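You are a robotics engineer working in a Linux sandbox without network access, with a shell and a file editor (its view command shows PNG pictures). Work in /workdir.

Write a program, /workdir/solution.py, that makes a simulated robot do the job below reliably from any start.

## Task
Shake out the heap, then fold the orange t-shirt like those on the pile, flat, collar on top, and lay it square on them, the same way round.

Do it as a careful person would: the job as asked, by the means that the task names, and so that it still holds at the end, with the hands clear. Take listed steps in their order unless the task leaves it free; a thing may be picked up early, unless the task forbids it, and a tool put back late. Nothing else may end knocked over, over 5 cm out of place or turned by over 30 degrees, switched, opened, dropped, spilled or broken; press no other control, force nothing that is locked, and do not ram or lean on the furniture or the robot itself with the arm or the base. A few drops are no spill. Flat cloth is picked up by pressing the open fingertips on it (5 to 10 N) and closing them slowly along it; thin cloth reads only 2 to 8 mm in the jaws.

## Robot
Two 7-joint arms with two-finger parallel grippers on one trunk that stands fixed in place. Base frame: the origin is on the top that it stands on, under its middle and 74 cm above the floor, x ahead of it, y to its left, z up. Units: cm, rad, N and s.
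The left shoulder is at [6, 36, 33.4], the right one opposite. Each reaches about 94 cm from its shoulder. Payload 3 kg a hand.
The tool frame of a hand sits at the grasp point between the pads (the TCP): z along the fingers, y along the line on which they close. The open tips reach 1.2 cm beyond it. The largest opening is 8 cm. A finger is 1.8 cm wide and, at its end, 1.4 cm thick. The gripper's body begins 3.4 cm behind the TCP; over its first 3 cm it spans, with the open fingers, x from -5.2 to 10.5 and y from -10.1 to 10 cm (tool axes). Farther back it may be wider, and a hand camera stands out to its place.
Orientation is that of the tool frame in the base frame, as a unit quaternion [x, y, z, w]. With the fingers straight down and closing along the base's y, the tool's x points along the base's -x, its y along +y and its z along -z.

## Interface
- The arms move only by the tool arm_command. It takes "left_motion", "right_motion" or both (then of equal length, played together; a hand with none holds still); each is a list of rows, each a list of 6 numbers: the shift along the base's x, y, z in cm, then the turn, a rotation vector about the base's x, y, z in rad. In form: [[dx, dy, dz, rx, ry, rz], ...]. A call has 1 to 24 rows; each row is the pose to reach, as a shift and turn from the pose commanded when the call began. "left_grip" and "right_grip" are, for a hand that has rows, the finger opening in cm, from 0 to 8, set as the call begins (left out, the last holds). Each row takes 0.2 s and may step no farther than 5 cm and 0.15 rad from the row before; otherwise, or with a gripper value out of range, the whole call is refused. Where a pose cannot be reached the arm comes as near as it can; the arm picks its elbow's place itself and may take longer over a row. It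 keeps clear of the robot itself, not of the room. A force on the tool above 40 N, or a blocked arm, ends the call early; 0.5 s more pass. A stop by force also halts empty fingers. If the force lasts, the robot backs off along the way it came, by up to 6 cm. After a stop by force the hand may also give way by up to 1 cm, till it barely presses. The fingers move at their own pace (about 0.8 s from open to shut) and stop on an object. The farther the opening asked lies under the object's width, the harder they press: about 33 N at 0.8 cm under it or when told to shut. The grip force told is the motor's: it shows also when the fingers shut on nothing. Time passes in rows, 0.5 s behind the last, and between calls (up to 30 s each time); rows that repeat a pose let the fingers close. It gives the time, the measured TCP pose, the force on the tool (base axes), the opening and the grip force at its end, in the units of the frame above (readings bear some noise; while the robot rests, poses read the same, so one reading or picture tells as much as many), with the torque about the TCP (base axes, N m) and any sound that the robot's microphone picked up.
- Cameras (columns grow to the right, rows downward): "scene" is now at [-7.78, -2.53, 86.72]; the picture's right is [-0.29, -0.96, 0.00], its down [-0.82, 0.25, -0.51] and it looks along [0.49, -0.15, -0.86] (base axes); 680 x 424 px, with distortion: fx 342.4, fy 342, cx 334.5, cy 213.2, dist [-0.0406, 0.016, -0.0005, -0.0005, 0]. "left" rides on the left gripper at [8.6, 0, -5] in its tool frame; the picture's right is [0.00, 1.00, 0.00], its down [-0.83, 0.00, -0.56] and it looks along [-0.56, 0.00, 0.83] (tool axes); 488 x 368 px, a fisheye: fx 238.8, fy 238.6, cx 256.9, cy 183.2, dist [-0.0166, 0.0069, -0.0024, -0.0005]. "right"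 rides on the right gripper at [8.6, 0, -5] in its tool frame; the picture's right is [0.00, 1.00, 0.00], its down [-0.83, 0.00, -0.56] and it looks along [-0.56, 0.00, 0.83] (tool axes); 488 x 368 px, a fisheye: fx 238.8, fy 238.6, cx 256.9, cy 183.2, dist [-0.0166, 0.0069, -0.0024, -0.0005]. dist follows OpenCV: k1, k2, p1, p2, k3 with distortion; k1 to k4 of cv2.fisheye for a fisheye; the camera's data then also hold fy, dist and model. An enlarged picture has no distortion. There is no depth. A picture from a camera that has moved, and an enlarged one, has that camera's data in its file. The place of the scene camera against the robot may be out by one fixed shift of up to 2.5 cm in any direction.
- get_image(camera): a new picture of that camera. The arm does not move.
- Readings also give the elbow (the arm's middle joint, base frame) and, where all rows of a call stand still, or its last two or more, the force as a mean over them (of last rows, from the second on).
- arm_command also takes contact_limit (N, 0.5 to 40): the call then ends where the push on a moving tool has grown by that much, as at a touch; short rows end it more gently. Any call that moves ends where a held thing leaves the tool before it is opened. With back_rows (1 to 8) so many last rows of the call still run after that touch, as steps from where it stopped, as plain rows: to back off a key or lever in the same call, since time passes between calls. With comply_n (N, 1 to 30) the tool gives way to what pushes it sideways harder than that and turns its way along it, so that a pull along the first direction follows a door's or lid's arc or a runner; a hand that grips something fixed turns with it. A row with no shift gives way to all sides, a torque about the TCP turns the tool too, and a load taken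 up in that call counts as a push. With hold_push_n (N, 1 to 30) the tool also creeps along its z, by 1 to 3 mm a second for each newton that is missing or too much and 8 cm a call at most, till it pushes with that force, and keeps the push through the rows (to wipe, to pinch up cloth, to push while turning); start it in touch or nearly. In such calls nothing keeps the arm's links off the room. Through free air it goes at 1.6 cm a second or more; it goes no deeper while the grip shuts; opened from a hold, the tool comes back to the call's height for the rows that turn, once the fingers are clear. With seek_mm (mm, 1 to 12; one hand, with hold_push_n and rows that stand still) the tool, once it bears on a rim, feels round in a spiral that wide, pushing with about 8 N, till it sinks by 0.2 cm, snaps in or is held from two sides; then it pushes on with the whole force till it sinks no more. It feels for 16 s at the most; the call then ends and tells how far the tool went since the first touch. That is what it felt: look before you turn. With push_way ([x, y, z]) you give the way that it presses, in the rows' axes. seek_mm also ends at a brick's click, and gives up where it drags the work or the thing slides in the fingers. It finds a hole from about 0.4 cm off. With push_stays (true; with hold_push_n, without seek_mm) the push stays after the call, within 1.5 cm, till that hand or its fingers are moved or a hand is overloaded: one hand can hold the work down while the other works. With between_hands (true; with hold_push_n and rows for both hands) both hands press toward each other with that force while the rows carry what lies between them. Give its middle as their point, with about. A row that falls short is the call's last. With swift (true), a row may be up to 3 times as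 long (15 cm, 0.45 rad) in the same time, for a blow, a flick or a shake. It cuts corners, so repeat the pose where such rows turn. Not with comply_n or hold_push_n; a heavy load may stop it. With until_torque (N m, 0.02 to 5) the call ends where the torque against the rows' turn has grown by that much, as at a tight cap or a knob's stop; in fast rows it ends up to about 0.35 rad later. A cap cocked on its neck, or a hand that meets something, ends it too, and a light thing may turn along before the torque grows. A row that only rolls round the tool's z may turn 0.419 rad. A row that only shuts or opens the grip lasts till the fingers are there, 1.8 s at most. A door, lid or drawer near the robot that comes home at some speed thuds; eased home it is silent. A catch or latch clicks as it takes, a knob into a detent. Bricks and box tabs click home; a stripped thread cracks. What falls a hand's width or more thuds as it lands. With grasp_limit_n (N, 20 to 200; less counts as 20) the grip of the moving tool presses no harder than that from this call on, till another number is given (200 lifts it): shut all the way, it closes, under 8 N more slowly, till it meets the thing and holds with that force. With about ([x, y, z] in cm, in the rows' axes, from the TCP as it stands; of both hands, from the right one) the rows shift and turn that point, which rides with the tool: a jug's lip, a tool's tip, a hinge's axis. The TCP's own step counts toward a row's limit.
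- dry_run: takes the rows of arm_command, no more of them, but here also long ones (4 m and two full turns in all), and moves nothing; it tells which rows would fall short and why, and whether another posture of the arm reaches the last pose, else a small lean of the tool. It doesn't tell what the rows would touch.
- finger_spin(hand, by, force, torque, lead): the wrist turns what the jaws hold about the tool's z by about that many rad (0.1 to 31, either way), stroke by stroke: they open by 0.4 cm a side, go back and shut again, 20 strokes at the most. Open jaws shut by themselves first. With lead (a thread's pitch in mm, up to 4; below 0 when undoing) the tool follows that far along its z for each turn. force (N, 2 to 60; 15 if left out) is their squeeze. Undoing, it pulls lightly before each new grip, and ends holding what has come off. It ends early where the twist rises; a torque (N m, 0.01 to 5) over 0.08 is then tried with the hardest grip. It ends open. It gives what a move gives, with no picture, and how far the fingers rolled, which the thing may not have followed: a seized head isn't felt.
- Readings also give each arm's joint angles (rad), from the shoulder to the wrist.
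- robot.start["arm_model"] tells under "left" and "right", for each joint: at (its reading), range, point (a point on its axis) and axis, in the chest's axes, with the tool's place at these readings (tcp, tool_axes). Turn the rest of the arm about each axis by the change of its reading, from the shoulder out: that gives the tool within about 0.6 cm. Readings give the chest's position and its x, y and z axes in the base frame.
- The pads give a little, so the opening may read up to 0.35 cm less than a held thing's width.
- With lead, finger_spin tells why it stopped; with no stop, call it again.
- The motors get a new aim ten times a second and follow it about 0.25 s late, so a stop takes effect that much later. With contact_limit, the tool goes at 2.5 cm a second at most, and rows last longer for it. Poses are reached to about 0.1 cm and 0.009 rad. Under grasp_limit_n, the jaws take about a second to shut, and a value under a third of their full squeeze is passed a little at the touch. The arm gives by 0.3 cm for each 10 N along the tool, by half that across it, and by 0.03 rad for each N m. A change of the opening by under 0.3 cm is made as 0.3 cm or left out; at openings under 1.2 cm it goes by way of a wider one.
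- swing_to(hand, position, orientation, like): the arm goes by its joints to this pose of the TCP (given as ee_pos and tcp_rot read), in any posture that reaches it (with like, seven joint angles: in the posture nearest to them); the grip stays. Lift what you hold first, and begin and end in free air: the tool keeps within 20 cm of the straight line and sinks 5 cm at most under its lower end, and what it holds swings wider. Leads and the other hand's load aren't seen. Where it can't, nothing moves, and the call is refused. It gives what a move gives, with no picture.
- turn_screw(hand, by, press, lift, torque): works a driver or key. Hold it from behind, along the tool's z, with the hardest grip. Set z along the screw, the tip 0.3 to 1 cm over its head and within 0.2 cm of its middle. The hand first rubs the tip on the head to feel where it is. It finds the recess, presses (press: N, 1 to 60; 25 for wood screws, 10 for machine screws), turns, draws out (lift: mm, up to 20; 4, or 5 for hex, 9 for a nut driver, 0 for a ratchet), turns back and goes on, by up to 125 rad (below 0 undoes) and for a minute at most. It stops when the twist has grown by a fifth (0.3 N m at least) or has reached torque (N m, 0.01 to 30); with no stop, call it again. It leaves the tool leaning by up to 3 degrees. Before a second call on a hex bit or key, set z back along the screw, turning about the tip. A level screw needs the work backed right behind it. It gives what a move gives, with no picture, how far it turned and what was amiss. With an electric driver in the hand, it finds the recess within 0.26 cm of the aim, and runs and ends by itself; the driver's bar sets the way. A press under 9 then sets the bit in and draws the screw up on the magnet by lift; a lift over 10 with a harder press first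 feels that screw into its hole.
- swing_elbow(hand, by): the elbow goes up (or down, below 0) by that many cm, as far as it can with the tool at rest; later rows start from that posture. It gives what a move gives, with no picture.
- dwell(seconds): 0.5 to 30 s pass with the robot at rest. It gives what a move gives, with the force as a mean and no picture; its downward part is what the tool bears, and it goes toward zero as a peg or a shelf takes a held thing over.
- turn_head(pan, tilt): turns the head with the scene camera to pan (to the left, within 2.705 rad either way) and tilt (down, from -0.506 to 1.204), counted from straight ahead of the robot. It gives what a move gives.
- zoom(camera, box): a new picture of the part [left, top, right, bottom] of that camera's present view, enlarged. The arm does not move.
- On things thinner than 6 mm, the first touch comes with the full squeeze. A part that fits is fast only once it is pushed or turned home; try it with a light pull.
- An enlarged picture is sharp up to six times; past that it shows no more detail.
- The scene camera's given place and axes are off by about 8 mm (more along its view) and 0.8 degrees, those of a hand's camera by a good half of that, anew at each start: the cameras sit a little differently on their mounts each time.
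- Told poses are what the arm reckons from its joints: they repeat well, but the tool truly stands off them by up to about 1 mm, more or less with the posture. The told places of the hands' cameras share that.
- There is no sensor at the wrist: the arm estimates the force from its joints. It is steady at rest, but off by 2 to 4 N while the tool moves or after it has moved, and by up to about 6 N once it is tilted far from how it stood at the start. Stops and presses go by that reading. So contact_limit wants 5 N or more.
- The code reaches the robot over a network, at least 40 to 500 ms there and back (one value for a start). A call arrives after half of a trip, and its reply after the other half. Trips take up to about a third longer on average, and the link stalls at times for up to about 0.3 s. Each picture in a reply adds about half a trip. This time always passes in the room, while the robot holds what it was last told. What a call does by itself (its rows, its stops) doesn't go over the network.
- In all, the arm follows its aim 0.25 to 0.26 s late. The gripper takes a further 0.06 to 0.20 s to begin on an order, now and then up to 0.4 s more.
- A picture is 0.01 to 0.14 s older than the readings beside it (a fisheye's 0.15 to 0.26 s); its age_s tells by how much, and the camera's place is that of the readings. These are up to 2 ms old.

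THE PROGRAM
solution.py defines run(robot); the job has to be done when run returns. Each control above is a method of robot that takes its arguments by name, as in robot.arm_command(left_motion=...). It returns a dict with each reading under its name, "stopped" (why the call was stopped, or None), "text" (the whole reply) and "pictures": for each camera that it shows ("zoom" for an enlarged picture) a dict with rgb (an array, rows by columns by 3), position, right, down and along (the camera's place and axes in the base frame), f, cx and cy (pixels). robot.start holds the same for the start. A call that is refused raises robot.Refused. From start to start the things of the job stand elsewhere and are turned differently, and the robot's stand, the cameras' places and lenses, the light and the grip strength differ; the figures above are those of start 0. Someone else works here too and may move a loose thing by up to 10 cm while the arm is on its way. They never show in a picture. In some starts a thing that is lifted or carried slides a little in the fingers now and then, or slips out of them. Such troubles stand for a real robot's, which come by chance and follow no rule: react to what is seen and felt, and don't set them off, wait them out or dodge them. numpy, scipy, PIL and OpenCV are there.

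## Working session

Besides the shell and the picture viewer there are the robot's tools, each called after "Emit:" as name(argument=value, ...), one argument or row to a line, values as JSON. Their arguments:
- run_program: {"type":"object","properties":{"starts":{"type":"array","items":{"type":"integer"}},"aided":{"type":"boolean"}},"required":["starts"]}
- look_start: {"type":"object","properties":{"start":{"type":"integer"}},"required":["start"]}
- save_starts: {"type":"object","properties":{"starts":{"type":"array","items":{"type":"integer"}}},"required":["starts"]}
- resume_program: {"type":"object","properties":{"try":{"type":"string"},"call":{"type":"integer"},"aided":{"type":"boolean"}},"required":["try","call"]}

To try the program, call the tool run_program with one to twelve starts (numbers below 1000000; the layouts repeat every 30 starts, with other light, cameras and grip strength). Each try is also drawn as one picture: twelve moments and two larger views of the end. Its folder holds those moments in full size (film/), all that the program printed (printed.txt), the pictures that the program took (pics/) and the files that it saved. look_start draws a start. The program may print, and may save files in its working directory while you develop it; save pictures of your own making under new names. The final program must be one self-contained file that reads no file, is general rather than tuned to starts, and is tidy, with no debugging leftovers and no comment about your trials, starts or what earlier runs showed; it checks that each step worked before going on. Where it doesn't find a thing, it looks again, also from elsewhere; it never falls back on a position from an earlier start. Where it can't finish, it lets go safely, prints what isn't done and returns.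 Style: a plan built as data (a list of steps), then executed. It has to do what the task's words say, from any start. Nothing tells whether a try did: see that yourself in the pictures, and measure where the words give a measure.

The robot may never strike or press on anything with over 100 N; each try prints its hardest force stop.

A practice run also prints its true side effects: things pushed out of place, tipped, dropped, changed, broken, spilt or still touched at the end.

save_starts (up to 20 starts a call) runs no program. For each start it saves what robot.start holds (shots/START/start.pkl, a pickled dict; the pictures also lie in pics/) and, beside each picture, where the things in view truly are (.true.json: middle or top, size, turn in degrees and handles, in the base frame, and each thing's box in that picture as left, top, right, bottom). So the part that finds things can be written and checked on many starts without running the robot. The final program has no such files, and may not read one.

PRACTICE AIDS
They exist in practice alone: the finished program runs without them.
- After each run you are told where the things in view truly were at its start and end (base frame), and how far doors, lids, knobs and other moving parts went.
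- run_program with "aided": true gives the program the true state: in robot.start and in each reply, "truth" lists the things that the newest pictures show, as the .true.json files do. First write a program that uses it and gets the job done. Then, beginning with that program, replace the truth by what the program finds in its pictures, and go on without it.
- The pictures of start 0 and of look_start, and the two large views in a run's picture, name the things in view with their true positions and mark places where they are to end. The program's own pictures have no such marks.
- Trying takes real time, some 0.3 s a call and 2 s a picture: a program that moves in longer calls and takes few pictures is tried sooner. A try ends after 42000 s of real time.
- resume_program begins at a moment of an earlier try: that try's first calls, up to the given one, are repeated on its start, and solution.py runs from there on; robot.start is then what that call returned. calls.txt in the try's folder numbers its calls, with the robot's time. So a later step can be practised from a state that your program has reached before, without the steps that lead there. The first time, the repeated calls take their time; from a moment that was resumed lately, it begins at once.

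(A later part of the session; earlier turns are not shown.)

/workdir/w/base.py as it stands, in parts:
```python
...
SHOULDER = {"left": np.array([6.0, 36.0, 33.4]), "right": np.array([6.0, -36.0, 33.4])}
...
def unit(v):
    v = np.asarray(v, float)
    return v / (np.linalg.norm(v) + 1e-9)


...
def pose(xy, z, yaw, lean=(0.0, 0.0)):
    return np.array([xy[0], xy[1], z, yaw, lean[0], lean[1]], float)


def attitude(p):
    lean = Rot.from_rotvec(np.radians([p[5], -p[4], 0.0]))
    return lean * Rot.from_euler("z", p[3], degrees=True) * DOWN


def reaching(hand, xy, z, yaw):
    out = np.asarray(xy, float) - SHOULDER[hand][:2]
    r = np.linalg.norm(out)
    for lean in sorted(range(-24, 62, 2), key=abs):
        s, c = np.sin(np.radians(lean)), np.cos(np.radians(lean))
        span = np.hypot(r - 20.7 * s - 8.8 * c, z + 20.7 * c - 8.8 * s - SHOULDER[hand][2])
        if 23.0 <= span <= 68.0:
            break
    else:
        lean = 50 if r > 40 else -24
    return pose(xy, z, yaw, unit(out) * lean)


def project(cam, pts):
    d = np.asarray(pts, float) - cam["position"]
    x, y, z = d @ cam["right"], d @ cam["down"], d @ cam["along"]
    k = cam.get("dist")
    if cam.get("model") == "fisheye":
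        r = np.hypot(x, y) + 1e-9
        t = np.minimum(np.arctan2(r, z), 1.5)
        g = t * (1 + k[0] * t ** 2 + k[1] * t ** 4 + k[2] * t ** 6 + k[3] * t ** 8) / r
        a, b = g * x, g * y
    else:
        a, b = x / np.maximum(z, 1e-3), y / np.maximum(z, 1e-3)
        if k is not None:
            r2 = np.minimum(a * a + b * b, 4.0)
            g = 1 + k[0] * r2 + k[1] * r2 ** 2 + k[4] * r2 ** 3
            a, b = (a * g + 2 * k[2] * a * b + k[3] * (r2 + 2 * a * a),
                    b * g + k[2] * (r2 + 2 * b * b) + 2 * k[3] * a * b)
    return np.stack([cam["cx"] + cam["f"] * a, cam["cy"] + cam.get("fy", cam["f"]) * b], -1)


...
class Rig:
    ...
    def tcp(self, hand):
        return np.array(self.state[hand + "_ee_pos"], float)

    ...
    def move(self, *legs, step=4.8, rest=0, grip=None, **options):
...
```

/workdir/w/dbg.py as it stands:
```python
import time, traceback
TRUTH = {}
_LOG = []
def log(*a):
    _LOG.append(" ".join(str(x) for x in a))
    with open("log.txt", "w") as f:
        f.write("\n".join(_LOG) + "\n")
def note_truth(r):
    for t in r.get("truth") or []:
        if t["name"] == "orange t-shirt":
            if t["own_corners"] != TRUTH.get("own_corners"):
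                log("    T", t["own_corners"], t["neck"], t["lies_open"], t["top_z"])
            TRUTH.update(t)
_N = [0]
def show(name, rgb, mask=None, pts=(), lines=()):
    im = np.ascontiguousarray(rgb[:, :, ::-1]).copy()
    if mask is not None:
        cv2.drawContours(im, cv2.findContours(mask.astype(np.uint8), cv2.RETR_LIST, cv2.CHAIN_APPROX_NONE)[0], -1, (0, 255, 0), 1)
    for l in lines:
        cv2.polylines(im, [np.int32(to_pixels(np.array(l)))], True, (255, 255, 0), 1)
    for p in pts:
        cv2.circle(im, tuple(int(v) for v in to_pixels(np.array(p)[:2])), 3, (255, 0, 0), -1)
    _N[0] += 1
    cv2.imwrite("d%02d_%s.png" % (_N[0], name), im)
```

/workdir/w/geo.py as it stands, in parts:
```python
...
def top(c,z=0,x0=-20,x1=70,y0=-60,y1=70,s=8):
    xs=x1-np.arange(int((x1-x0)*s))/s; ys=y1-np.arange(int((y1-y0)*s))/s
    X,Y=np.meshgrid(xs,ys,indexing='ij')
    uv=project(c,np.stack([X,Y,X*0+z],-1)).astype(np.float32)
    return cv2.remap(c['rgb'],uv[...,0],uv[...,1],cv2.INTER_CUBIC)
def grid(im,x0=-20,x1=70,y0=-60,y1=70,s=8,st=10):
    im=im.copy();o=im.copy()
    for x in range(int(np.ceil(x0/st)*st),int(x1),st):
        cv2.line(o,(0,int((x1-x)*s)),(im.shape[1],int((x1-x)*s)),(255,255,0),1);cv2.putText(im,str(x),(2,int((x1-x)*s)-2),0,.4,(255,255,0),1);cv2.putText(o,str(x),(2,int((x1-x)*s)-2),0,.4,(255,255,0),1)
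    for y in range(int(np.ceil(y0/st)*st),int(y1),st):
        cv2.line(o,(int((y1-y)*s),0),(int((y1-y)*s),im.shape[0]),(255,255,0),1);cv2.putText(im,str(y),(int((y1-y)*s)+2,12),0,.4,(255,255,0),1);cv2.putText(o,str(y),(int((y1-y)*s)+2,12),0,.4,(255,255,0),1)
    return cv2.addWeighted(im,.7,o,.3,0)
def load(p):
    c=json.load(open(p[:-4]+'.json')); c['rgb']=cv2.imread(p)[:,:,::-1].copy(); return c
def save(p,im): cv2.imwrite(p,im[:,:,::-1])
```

View /workdir/w/m.png

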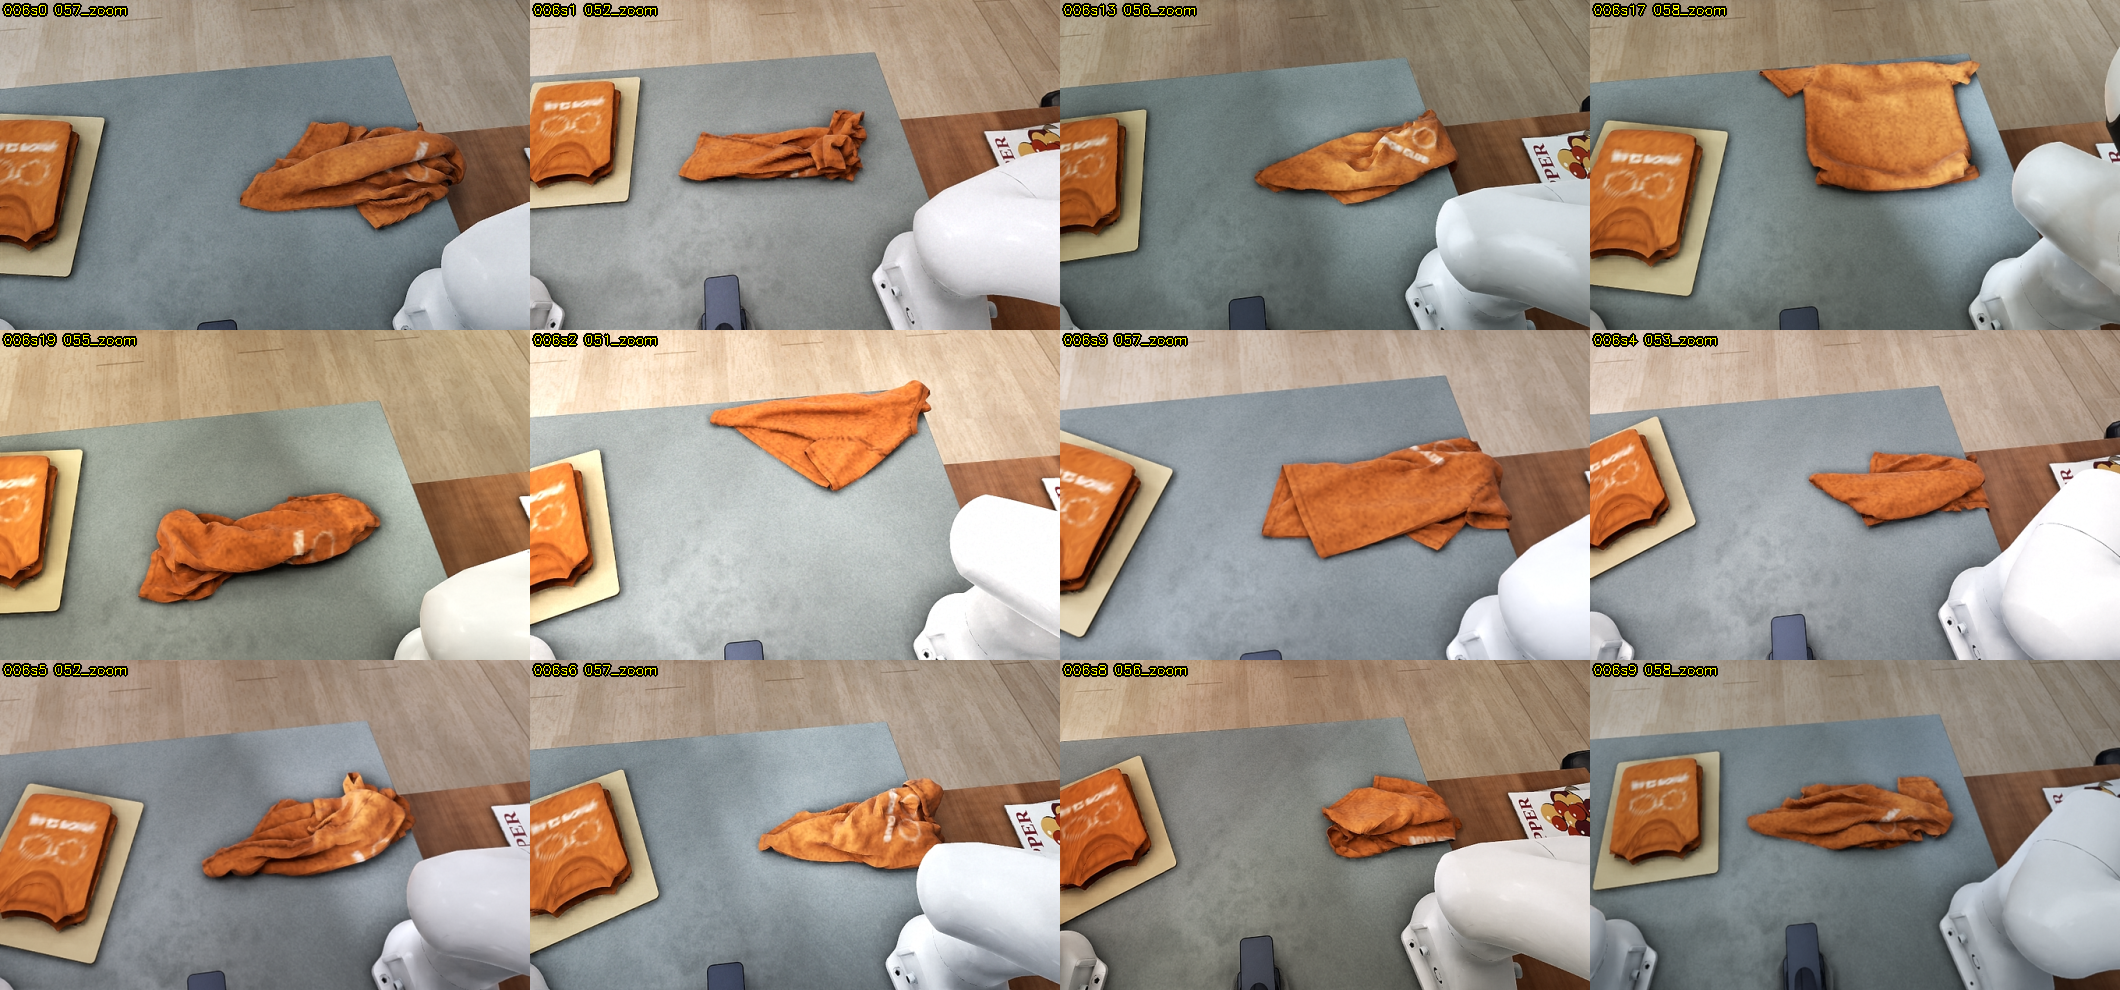

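```bash
cd /workdir; grep -E "^ +T|taut|tip|hang" runs/006_start17/log.txt | cut -c1-200; echo; grep -E "^ +T|taut|tip|hang" runs/006_start2/log.txt | cut -c1-200; ls runs/006_start17/pics | grep png; cat > w/t7.py <<'E'
import sys; sys.path.insert(0,'/workdir/w')
from geo import *
import glob
ims=[]
for s in (17,2):
    for h in('left','right'):
        f=sorted(glob.glob(f'/workdir/runs/006_start{s}/pics/*_{h}.png'))[-1]
        c=load(f); k=dict(x0=10,x1=60,y0=-48,y1=16,s=12)
        ims.append(grid(top(c,0.3,**k),st=5,**k))
save('/workdir/w/m.png',np.vstack([np.hstack(ims[:2]),np.hstack(ims[2:])]))
E
python3 w/t7.py; python3 - <<'E'
import json,glob
for i in range(0,30):
    t=json.load(open(glob.glob(f'/workdir/shots/{i}/pics/*scene.true.json')[0]))
    L=t if isinstance(t,list) else t.get('things',t)
    if i==0: print(json.dumps(L)[:2500])
E
```

```text
    T [[38.6, -21.7, 0.1], [42.3, -17.2, 0.1], [45.0, -14.2, 0.2], [32.7, -27.6, 0.1]] [49.2, -18.1, 0.3] 0.25 7.7
    T [[40.7, -9.5, 36.9], [35.6, -0.1, 20.7], [40.4, 1.8, 19.9], [39.9, -3.1, 60.9]] [45.2, -4.7, 40.6] 0.12 63.2
hang right 45.0 0.62
    T [[36.7, -24.7, 0.1], [35.7, -7.3, 0.2], [40.2, -3.5, 1.4], [39.9, -31.9, 21.9]] [43.1, -26.0, 1.7] 0.26 24.1
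tip left [39. -5.] L2 46.7
    T [[36.7, -24.7, 0.1], [35.7, -7.3, 0.2], [40.2, -3.5, 1.4], [39.9, -31.8, 21.9]] [43.1, -26.0, 1.7] 0.26 24.2
    T [[37.5, -23.8, 14.4], [47.5, -19.2, 31.1], [40.2, -20.6, 61.3], [43.2, -28.3, 18.2]] [44.4, -21.4, 41.1] 0.1 63.2
hang left 50.75 0.36
    T [[36.0, -19.0, 0.2], [43.5, 4.3, 0.1], [40.2, 8.0, 28.8], [42.0, -18.3, 0.1]] [45.4, 2.8, 7.2] 0.21 30.0
tip right [ 42.8 -19.5] L2 51.0
    T [[36.0, -19.0, 0.2], [43.5, 4.3, 0.1], [40.1, 8.0, 28.8], [42.0, -18.3, 0.1]] [45.3, 2.8, 7.1] 0.21 30.0
    T [[32.8, 4.7, 33.6], [42.7, -3.7, 17.3], [43.2, 3.9, 17.8], [40.1, -2.7, 60.5]] [47.1, -5.4, 40.7] 0.13 62.9
hang right 40.5 0.5
    T [[34.7, -21.2, 0.2], [42.5, -5.2, 0.1], [43.3, 3.6, 0.1], [40.0, -31.4, 17.1]] [48.1, -18.1, 1.4] 0.31 19.4
tip left [42.   3.3] L2 50.4
    T [[34.7, -21.2, 0.2], [42.5, -5.2, 0.1], [43.3, 3.6, 0.1], [40.0, -31.3, 17.1]] [48.1, -18.1, 1.4] 0.31 19.4
  t=73.1 l [41.95, 7.83, 47.97] w0.36 F[0.9, -3.0, 0.3] r [42.0, -41.82, 47.92] w0.50 F[0.5, 1.5, 0.0] stopped in row 5 (left hand): the force on the tool changed by as much as was asked; the commande
taut 49.7
    T [[39.9, -33.9, 19.9], [41.9, -4.8, 19.0], [42.0, 8.6, 46.8], [42.1, -40.5, 46.6]] [44.2, -17.1, 40.9] 0.13 49.1
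    T [[41.2, -34.9, 19.2], [42.5, -4.9, 18.0], [42.2, 7.9, 46.9], [42.1, -39.8, 46.7]] [43.5, -17.1, 39.7] 0.12 49.0
    T [[39.7, -34.8, 19.2], [41.7, -4.6, 17.9], [42.2, 7.9, 46.8], [42.1, -39.8, 46.7]] [43.7, -17.1, 39.7] 0.13 49.0
    T [[40.8, -35.0, 19.2], [41.3, -4.6, 17.8], [42.2, 7.9, 46.8], [42.1, -39.8, 46.7]] [44.2, -17.1, 39.8] 0.13 49.0
    T [[27.6, -35.4, 0.2], [29.3, -5.0, 0.2], [53.8, 4.0, 0.2], [50.8, -39.9, 0.6]] [44.5, -18.7, 0.2] 0.62 3.7

    T [[46.1, -15.0, 0.2], [37.4, -11.8, 0.2], [33.5, -12.5, 0.1], [49.9, -20.4, 0.1]] [32.9, -25.3, 0.2] 0.2 7.3
    T [[40.4, 2.8, 22.2], [41.6, 5.6, 26.9], [35.5, -0.4, 48.8], [34.7, -1.4, 40.4]] [39.9, -4.5, 60.8] 0.1 63.3
hang right 38.5 0.69
    T [[41.4, -0.7, 0.5], [46.6, -2.4, 1.2], [36.2, -27.7, 3.0], [35.9, -22.3, 0.1]] [39.9, -33.1, 15.2] 0.23 17.8
tip left [42.9 -1.6] L2 43.5
    T [[40.1, -22.0, 60.9], [29.5, -31.0, 39.1], [41.0, -25.5, 15.1], [39.9, -27.0, 32.3]] [44.6, -34.0, 23.6] 0.12 63.9
hang left 46.25 0.33
    T [[40.0, 7.1, 23.3], [35.6, 6.0, 0.2], [40.9, -22.9, 0.1], [38.8, -9.3, 1.2]] [35.2, -20.8, 1.0] 0.27 26.2
tip right [ 39.9 -22.7] L2 49.8
    T [[37.8, 6.2, 17.9], [45.9, -0.3, 32.9], [39.6, -4.0, 60.0], [42.0, -2.1, 32.4]] [39.9, -4.2, 58.1] 0.1 63.8
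hang right 46.0 0.63
    T [[39.7, 0.0, 0.8], [44.4, -23.7, 0.2], [39.8, -32.6, 21.9], [42.7, -23.9, 0.1]] [40.3, -32.7, 20.1] 0.21 25.7
tip left [39.6 -1.7] L2 50.9
    T [[39.7, 0.0, 0.9], [44.4, -23.7, 0.2], [39.8, -32.6, 21.9], [42.7, -23.9, 0.1]] [40.2, -32.8, 20.1] 0.21 25.7
  t=53.6 l [41.95, 8.61, 47.92] w0.27 F[0.3, -4.2, -2.9] r [42.01, -42.68, 47.88] w0.63 F[-0.1, 4.0, -0.2] stopped in row 6 (right hand): the force on the tool changed by as much as was asked; the com
taut 51.3
    T [[41.9, 10.5, 48.1], [43.8, -15.3, 30.3], [41.9, -42.5, 45.9], [39.4, -17.5, 30.8]] [41.4, -39.9, 45.2] 0.17 49.7
    T [[41.9, 9.9, 48.2], [44.7, -15.8, 30.1], [41.9, -41.9, 46.2], [39.9, -17.4, 30.1]] [41.2, -39.5, 45.1] 0.18 49.8
    T [[41.9, 9.9, 48.3], [43.2, -15.2, 29.8], [41.9, -41.9, 46.2], [38.0, -17.5, 30.4]] [41.4, -39.5, 45.1] 0.17 49.8
    T [[41.9, 9.9, 48.3], [41.9, -15.4, 29.5], [41.9, -41.8, 46.2], [38.2, -17.9, 30.0]] [41.5, -39.4, 45.1] 0.16 49.8
    T [[50.2, 4.1, 0.7], [33.5, -17.6, 0.2], [51.9, -43.0, 2.0], [32.9, -20.1, 0.3]] [48.6, -41.0, 1.9] 0.45 4.1
000_left.png
000_right.png
000_scene.png
003_right.png
005_left.png
006_right.png
016_scene.png
018_left.png
019_scene.png
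025_scene.png
027_right.png
028_scene.png
034_scene.png
036_left.png
037_scene.png
045_scene.png
047_scene.png
048_left.png
049_right.png
055_left.png
056_right.png
058_zoom.png
[{"name": "orange t-shirt", "centre": [39.4, -17.6, 2.7], "corners": [[48.1, -13.2, 4.4], [34.8, -4.7, 0.3], [31.2, -26.0, 0.8], [48.1, -26.2, 0.7]], "top_z": 7.7, "own_corners": [[38.8, -16.8, 0.1], [39.7, -22.6, 0.1], [40.3, -26.6, 0.2], [38.2, -8.5, 0.1]], "lies_open": 0.24, "neck": [34.6, -27.2, 0.3], "box": [306, 181, 391, 242]}]
```

View /workdir/w/m.png

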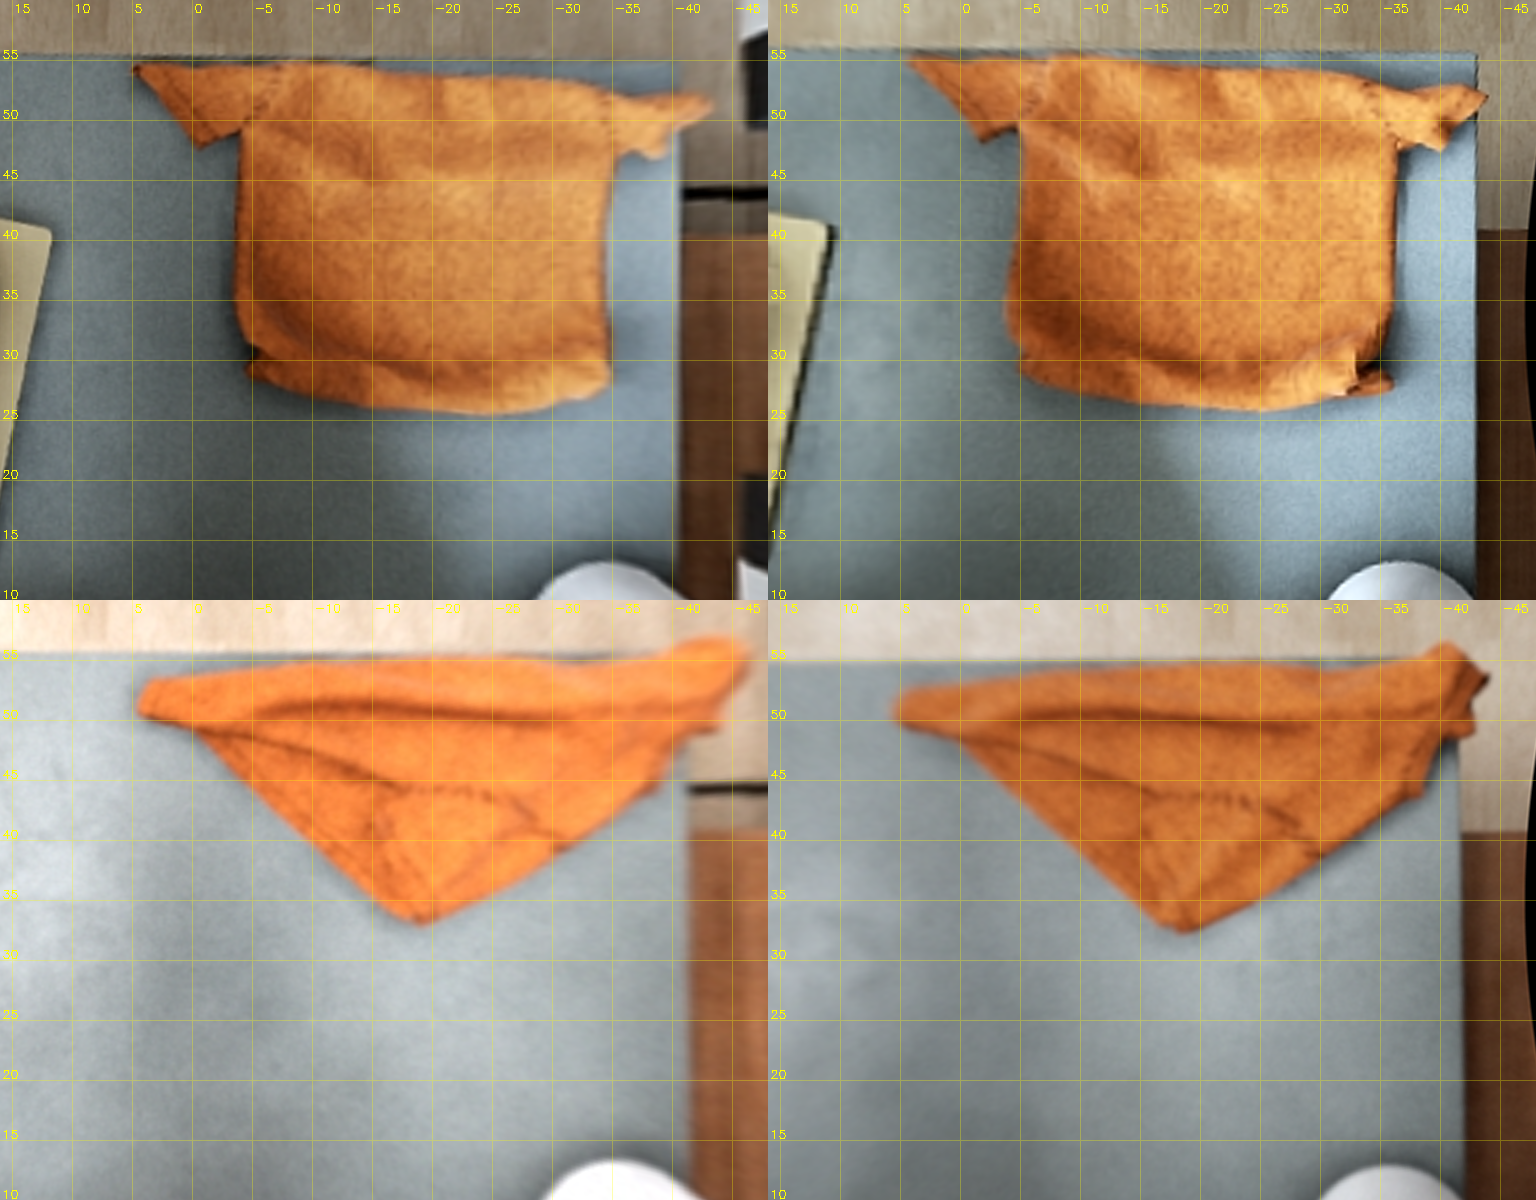

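```bash
cd /workdir; cat > w/t8.py <<'E'
import sys; sys.path.insert(0,'/workdir/w')
from geo import *
import glob,re,ast
ims=[]
for s in (0,1,2,3,4,5,6,8,9,13,17,19):
    d=f'/workdir/runs/006_start{s}'
    L=open(d+'/log.txt').read().split('\n')
    Ts=[];last=None;pend=False
    for l in L:
        if l.startswith('    T'):
            m=re.match(r'\s+T (\[\[.*\]\]) (\[.*?\])',l); last=ast.literal_eval(m[1])+[ast.literal_eval(m[2])]
        if l.startswith('tip'): Ts.append((last,l))
    fs=sorted(glob.glob(d+'/pics/*_left.png')+glob.glob(d+'/pics/*_right.png'))
    fs=[f for f in fs if 10<int(f.split('/')[-1][:3])][:len(Ts)]
    for f,(T,l) in zip(fs,Ts):
        c=load(f); k=dict(x0=24,x1=56,y0=-38,y1=12,s=7)
        im=top(c,0.5,**k).copy()
        for n,p in zip(('H','H','S','S','N'),T):
            if p[2]<5: cv2.putText(im,n,(int((12-p[1])*7)-4,int((56-p[0])*7)+4),0,.45,(0,0,255),2)
        held=[n for n,p in zip(('H','H','S','S','N'),T) if p[2]>max(q[2] for q in T)-3]
        cv2.putText(im,f'{s} held {held}',(3,14),0,.45,(255,255,0),1)
        ims.append(im)
while len(ims)%6: ims.append(ims[0]*0)
save('/workdir/w/m.png',np.vstack([np.hstack(ims[i:i+6]) for i in range(0,len(ims),6)]))
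E
python3 w/t8.py; grep -h "grip': 0.0" runs/006_start*/log.txt | head -0
```

```text
(no output)
```

View /workdir/w/m.png

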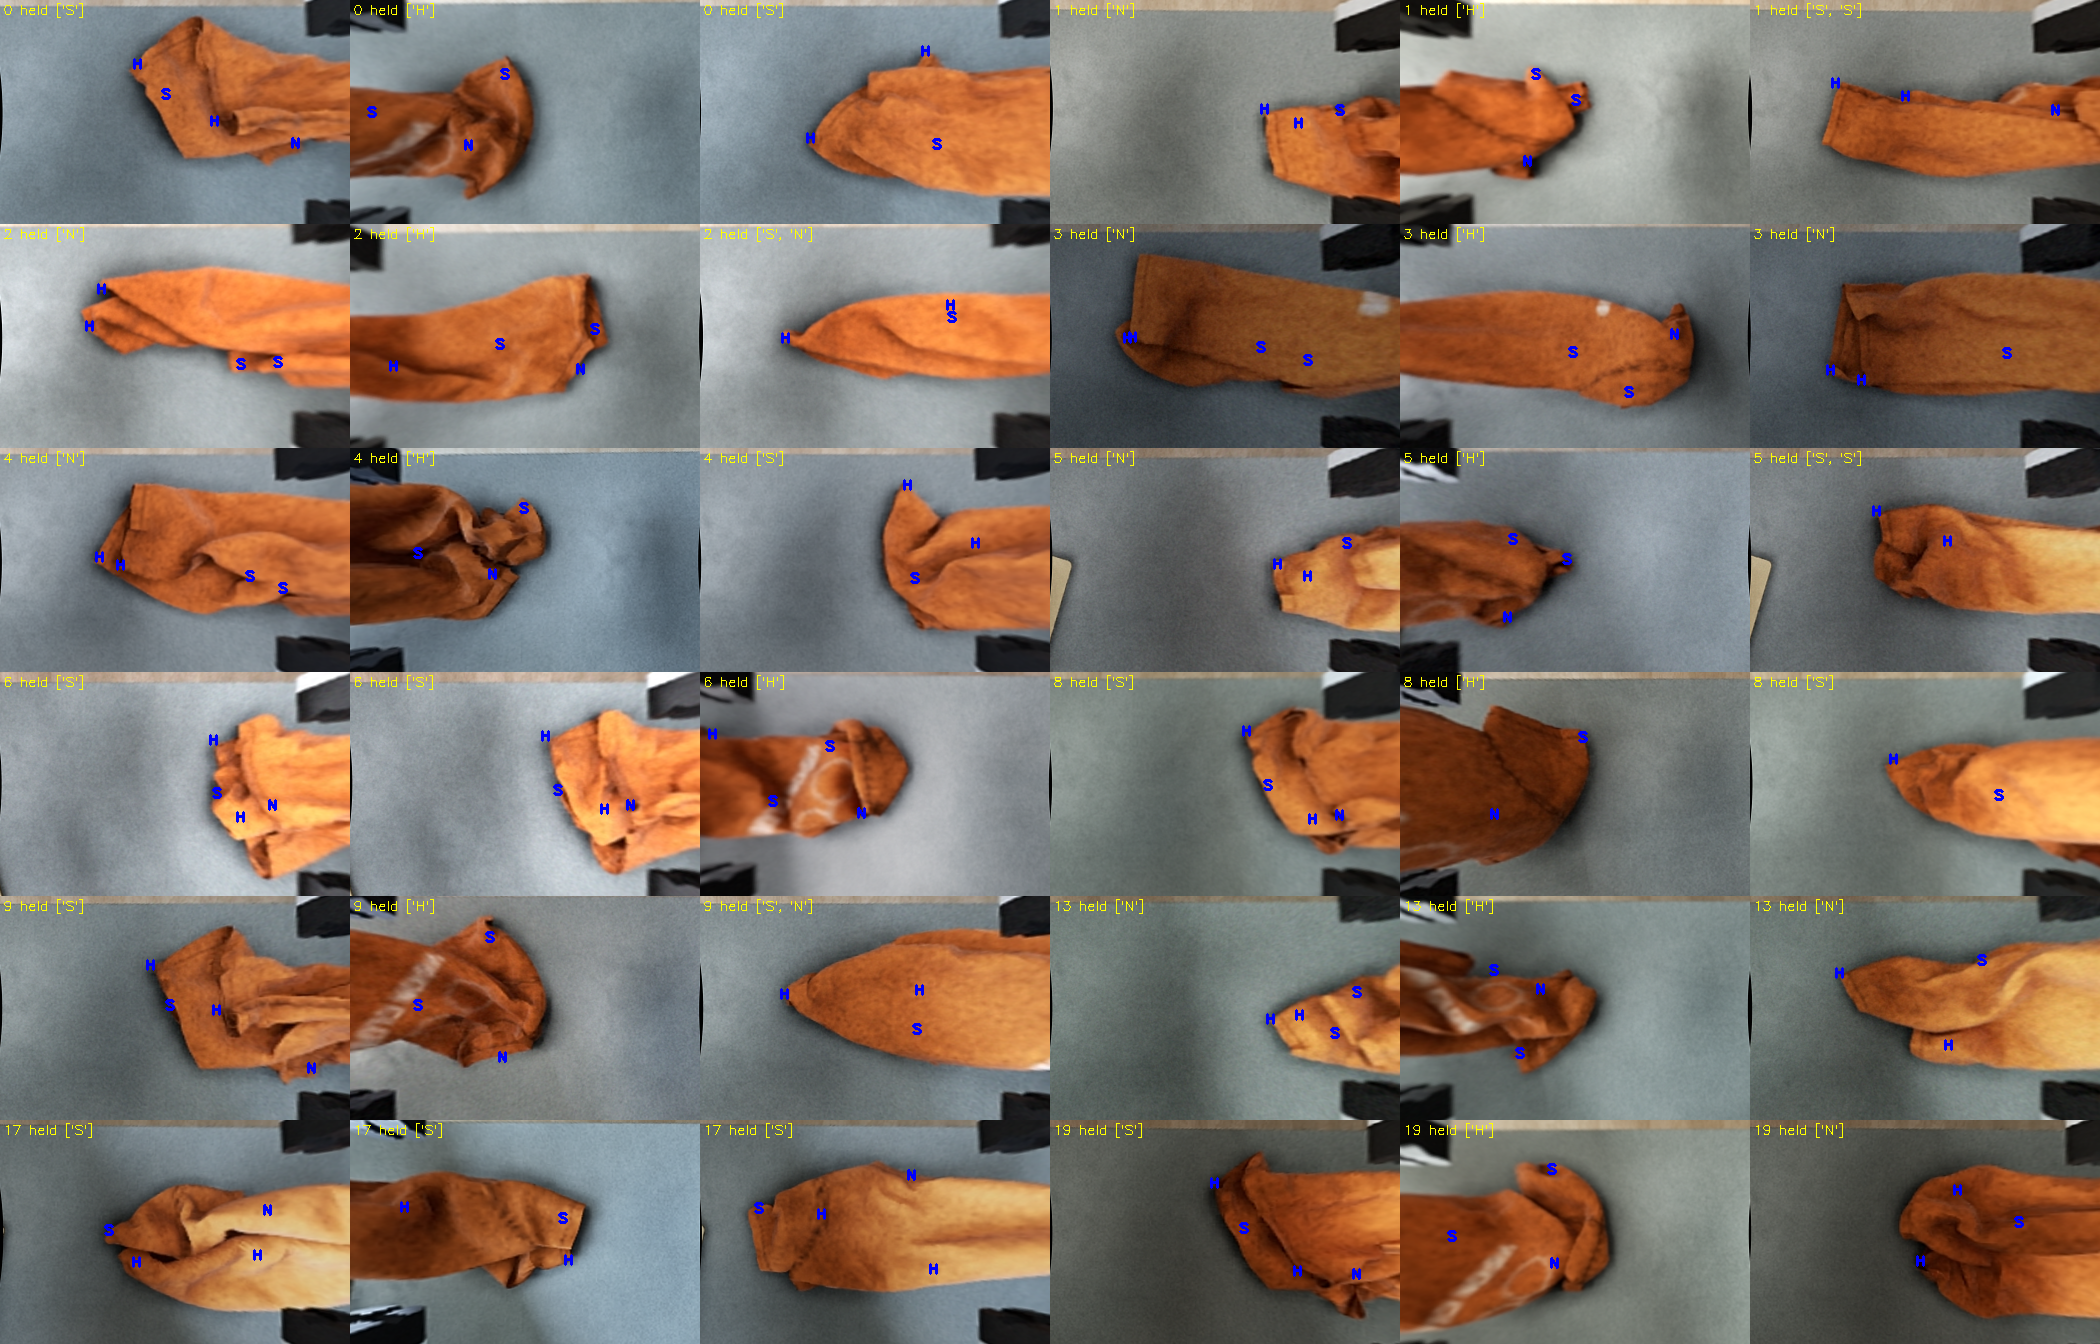

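```bash
cd /workdir/w; python3 - <<'E'
import re
s=open('base.py').read()
a=s.index('def reaching'); b=s.index('def project')
s=s[:a]+'''def comfortable(hand, xy, z, lean):
    out = np.asarray(xy, float) - SHOULDER[hand][:2]
    r = np.linalg.norm(out)
    s, c = np.sin(np.radians(lean)), np.cos(np.radians(lean))
    wrist = np.array([r - 20.7 * s - 8.8 * c, z + 20.7 * c - 8.8 * s - SHOULDER[hand][2]])
    span = np.linalg.norm(wrist)
    if not 21.5 <= span <= 69.5:
        return False
    rise = np.arctan2(wrist[1], wrist[0]) + np.arccos((32.7 ** 2 + span ** 2 - 39.3 ** 2) / (65.4 * span))
    return SHOULDER[hand][0] + 32.7 * np.cos(rise) * out[0] / r >= -12.5


def reaching(hand, xy, z, yaw):
    out = np.asarray(xy, float) - SHOULDER[hand][:2]
    leans = [a for a in sorted(range(-30, 62, 2), key=abs) if comfortable(hand, xy, z, a)]
    lean = leans[0] if leans else 50 if np.linalg.norm(out) > 40 else -30
    return pose(xy, z, yaw, unit(out) * lean)


'''+s[b:]
open('base.py','w').write(s)
E
cat > p1.py <<'E'
def run(robot):
    t0=time.time(); r=Rig(robot)
    def go(name,**p):
        st=r.move(p)
        out=[]
        for h in p:
            e=np.linalg.norm(r.tcp(h)-p[h][:3]); a=np.degrees((Rot.from_quat(r.state[h+'_tcp_rot'])*attitude(p[h]).inv()).magnitude())
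            out.append('%s %s e%.1f a%.0f ex%.0f'%(h[0],np.round(p[h]).astype(int).tolist(),e,a,r.state[h+'_elbow'][0]))
        log('RES',name,*out,st or '')
    S={"left": pose((35, 2), 42, -90), "right": pose((35, -30), 42, 90)}
    r.move(S)
    mode=int(abs(robot.start["right_ee_pos"][0])*100)%2
    log('mode',mode)
    go('edge',left=reaching('left',(62,4),20,-90),right=reaching('right',(62,-26),20,90))
    go('pull',left=reaching('left',(26,4),14,-90),right=reaching('right',(26,-26),14,90))
    for x in (23,21,19,17):
        go('end',left=reaching('left',(x,4),4,-90),right=reaching('right',(x,-26),4,90))
    for x in (26,23):
        go('end2',left=reaching('left',(x-4,9),4,-90),right=reaching('right',(x,-36),4,90))
    go('up',left=reaching('left',(42,20),14,-180),right=reaching('right',(27,-15),14,0))
    for lean in (15,8,0):
        for y in (8,-10,-22,-30):
            go('pair%d'%lean,left=pose((40.5,y),11,-180,(-lean,0)),right=pose((26.5,y),11,0,(lean,0)))
        go('sep',left=pose((44,-10),11,-180,(-15,0)),right=pose((26.5,-10),11,0,(15,0)))
    for y in (-10,-30):
        go('pairx',left=pose((46,y),11,-180,(-8,0)),right=pose((32,y),11,0,(8,0)))
    go('away',left=pose((40,10),30,-180),right=pose((40,-30),30,0))
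    for x,z,l in ((28,28,-20),(24,28,-30),(21,28,-40),(19,28,-45)):
        go('pile',left=pose((x,30),z,-90,(l,0)))
    print('wall %.0f %.0f'%(t0%10000,time.time()%10000))
E
cat dbg.py base.py p1.py > ../solution.py
```

```text
(no output)
```

Emit:
run_program(
  starts=[0],
  aided=true,
)

```text
start 0: the program ran to its end; ended at 56 s after 32 calls; force stops 0; side effects: pressed on wall south with the arm or base; picture: runs/007_start0/film.png
truly, at the start (base frame, cm): orange t-shirt middle [39.4, -17.6, 2.7], its own corners (two of the hem, then the upper outer ends) [[38.8, -16.8, 0.1], [39.7, -22.6, 0.1], [40.3, -26.6, 0.2], [38.2, -8.5, 0.1]], the middle of its top edge [34.6, -27.2, 0.3], 24% lying open
truly, at the end (base frame, cm): orange t-shirt middle [39.4, -17.6, 2.7], its own corners (two of the hem, then the upper outer ends) [[38.8, -16.8, 0.1], [39.7, -22.6, 0.1], [40.3, -26.6, 0.2], [38.2, -8.5, 0.1]], the middle of its top edge [34.6, -27.2, 0.3], 24% lying open; folded orange t-shirt middle [34.1, 33.7, 3.9], turned 83.0 degrees; folded orange t-shirt middle [33.1, 34.1, 1.8], turned 80.0 degrees; shirt board middle [33.6, 33.3, 0.4], turned 82.0 degrees
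wall 2577 2759
```

Emit:
run_program(
  starts=[2],
  aided=true,
)

```text
start 2: the program ran to its end; ended at 58 s after 32 calls; force stops 0; side effects: pressed on wall south with the arm or base; picture: runs/008_start2/film.png
truly, at the start (base frame, cm): orange t-shirt middle [40.7, -18.8, 2.8], its own corners (two of the hem, then the upper outer ends) [[46.1, -15.0, 0.2], [37.4, -11.8, 0.2], [33.5, -12.5, 0.1], [49.9, -20.4, 0.1]], the middle of its top edge [32.9, -25.3, 0.2], 20% lying open
truly, at the end (base frame, cm): orange t-shirt middle [40.7, -18.8, 2.8], its own corners (two of the hem, then the upper outer ends) [[46.1, -15.0, 0.2], [37.4, -11.8, 0.2], [33.5, -12.5, 0.1], [49.9, -20.4, 0.1]], the middle of its top edge [32.9, -25.3, 0.2], 20% lying open; folded orange t-shirt middle [29.3, 36.4, 3.9], turned 105.0 degrees; folded orange t-shirt middle [28.3, 35.2, 1.8], turned 102.0 degrees; shirt board middle [28.9, 35.8, 0.4], turned 104.0 degrees
wall 2806 3022
```

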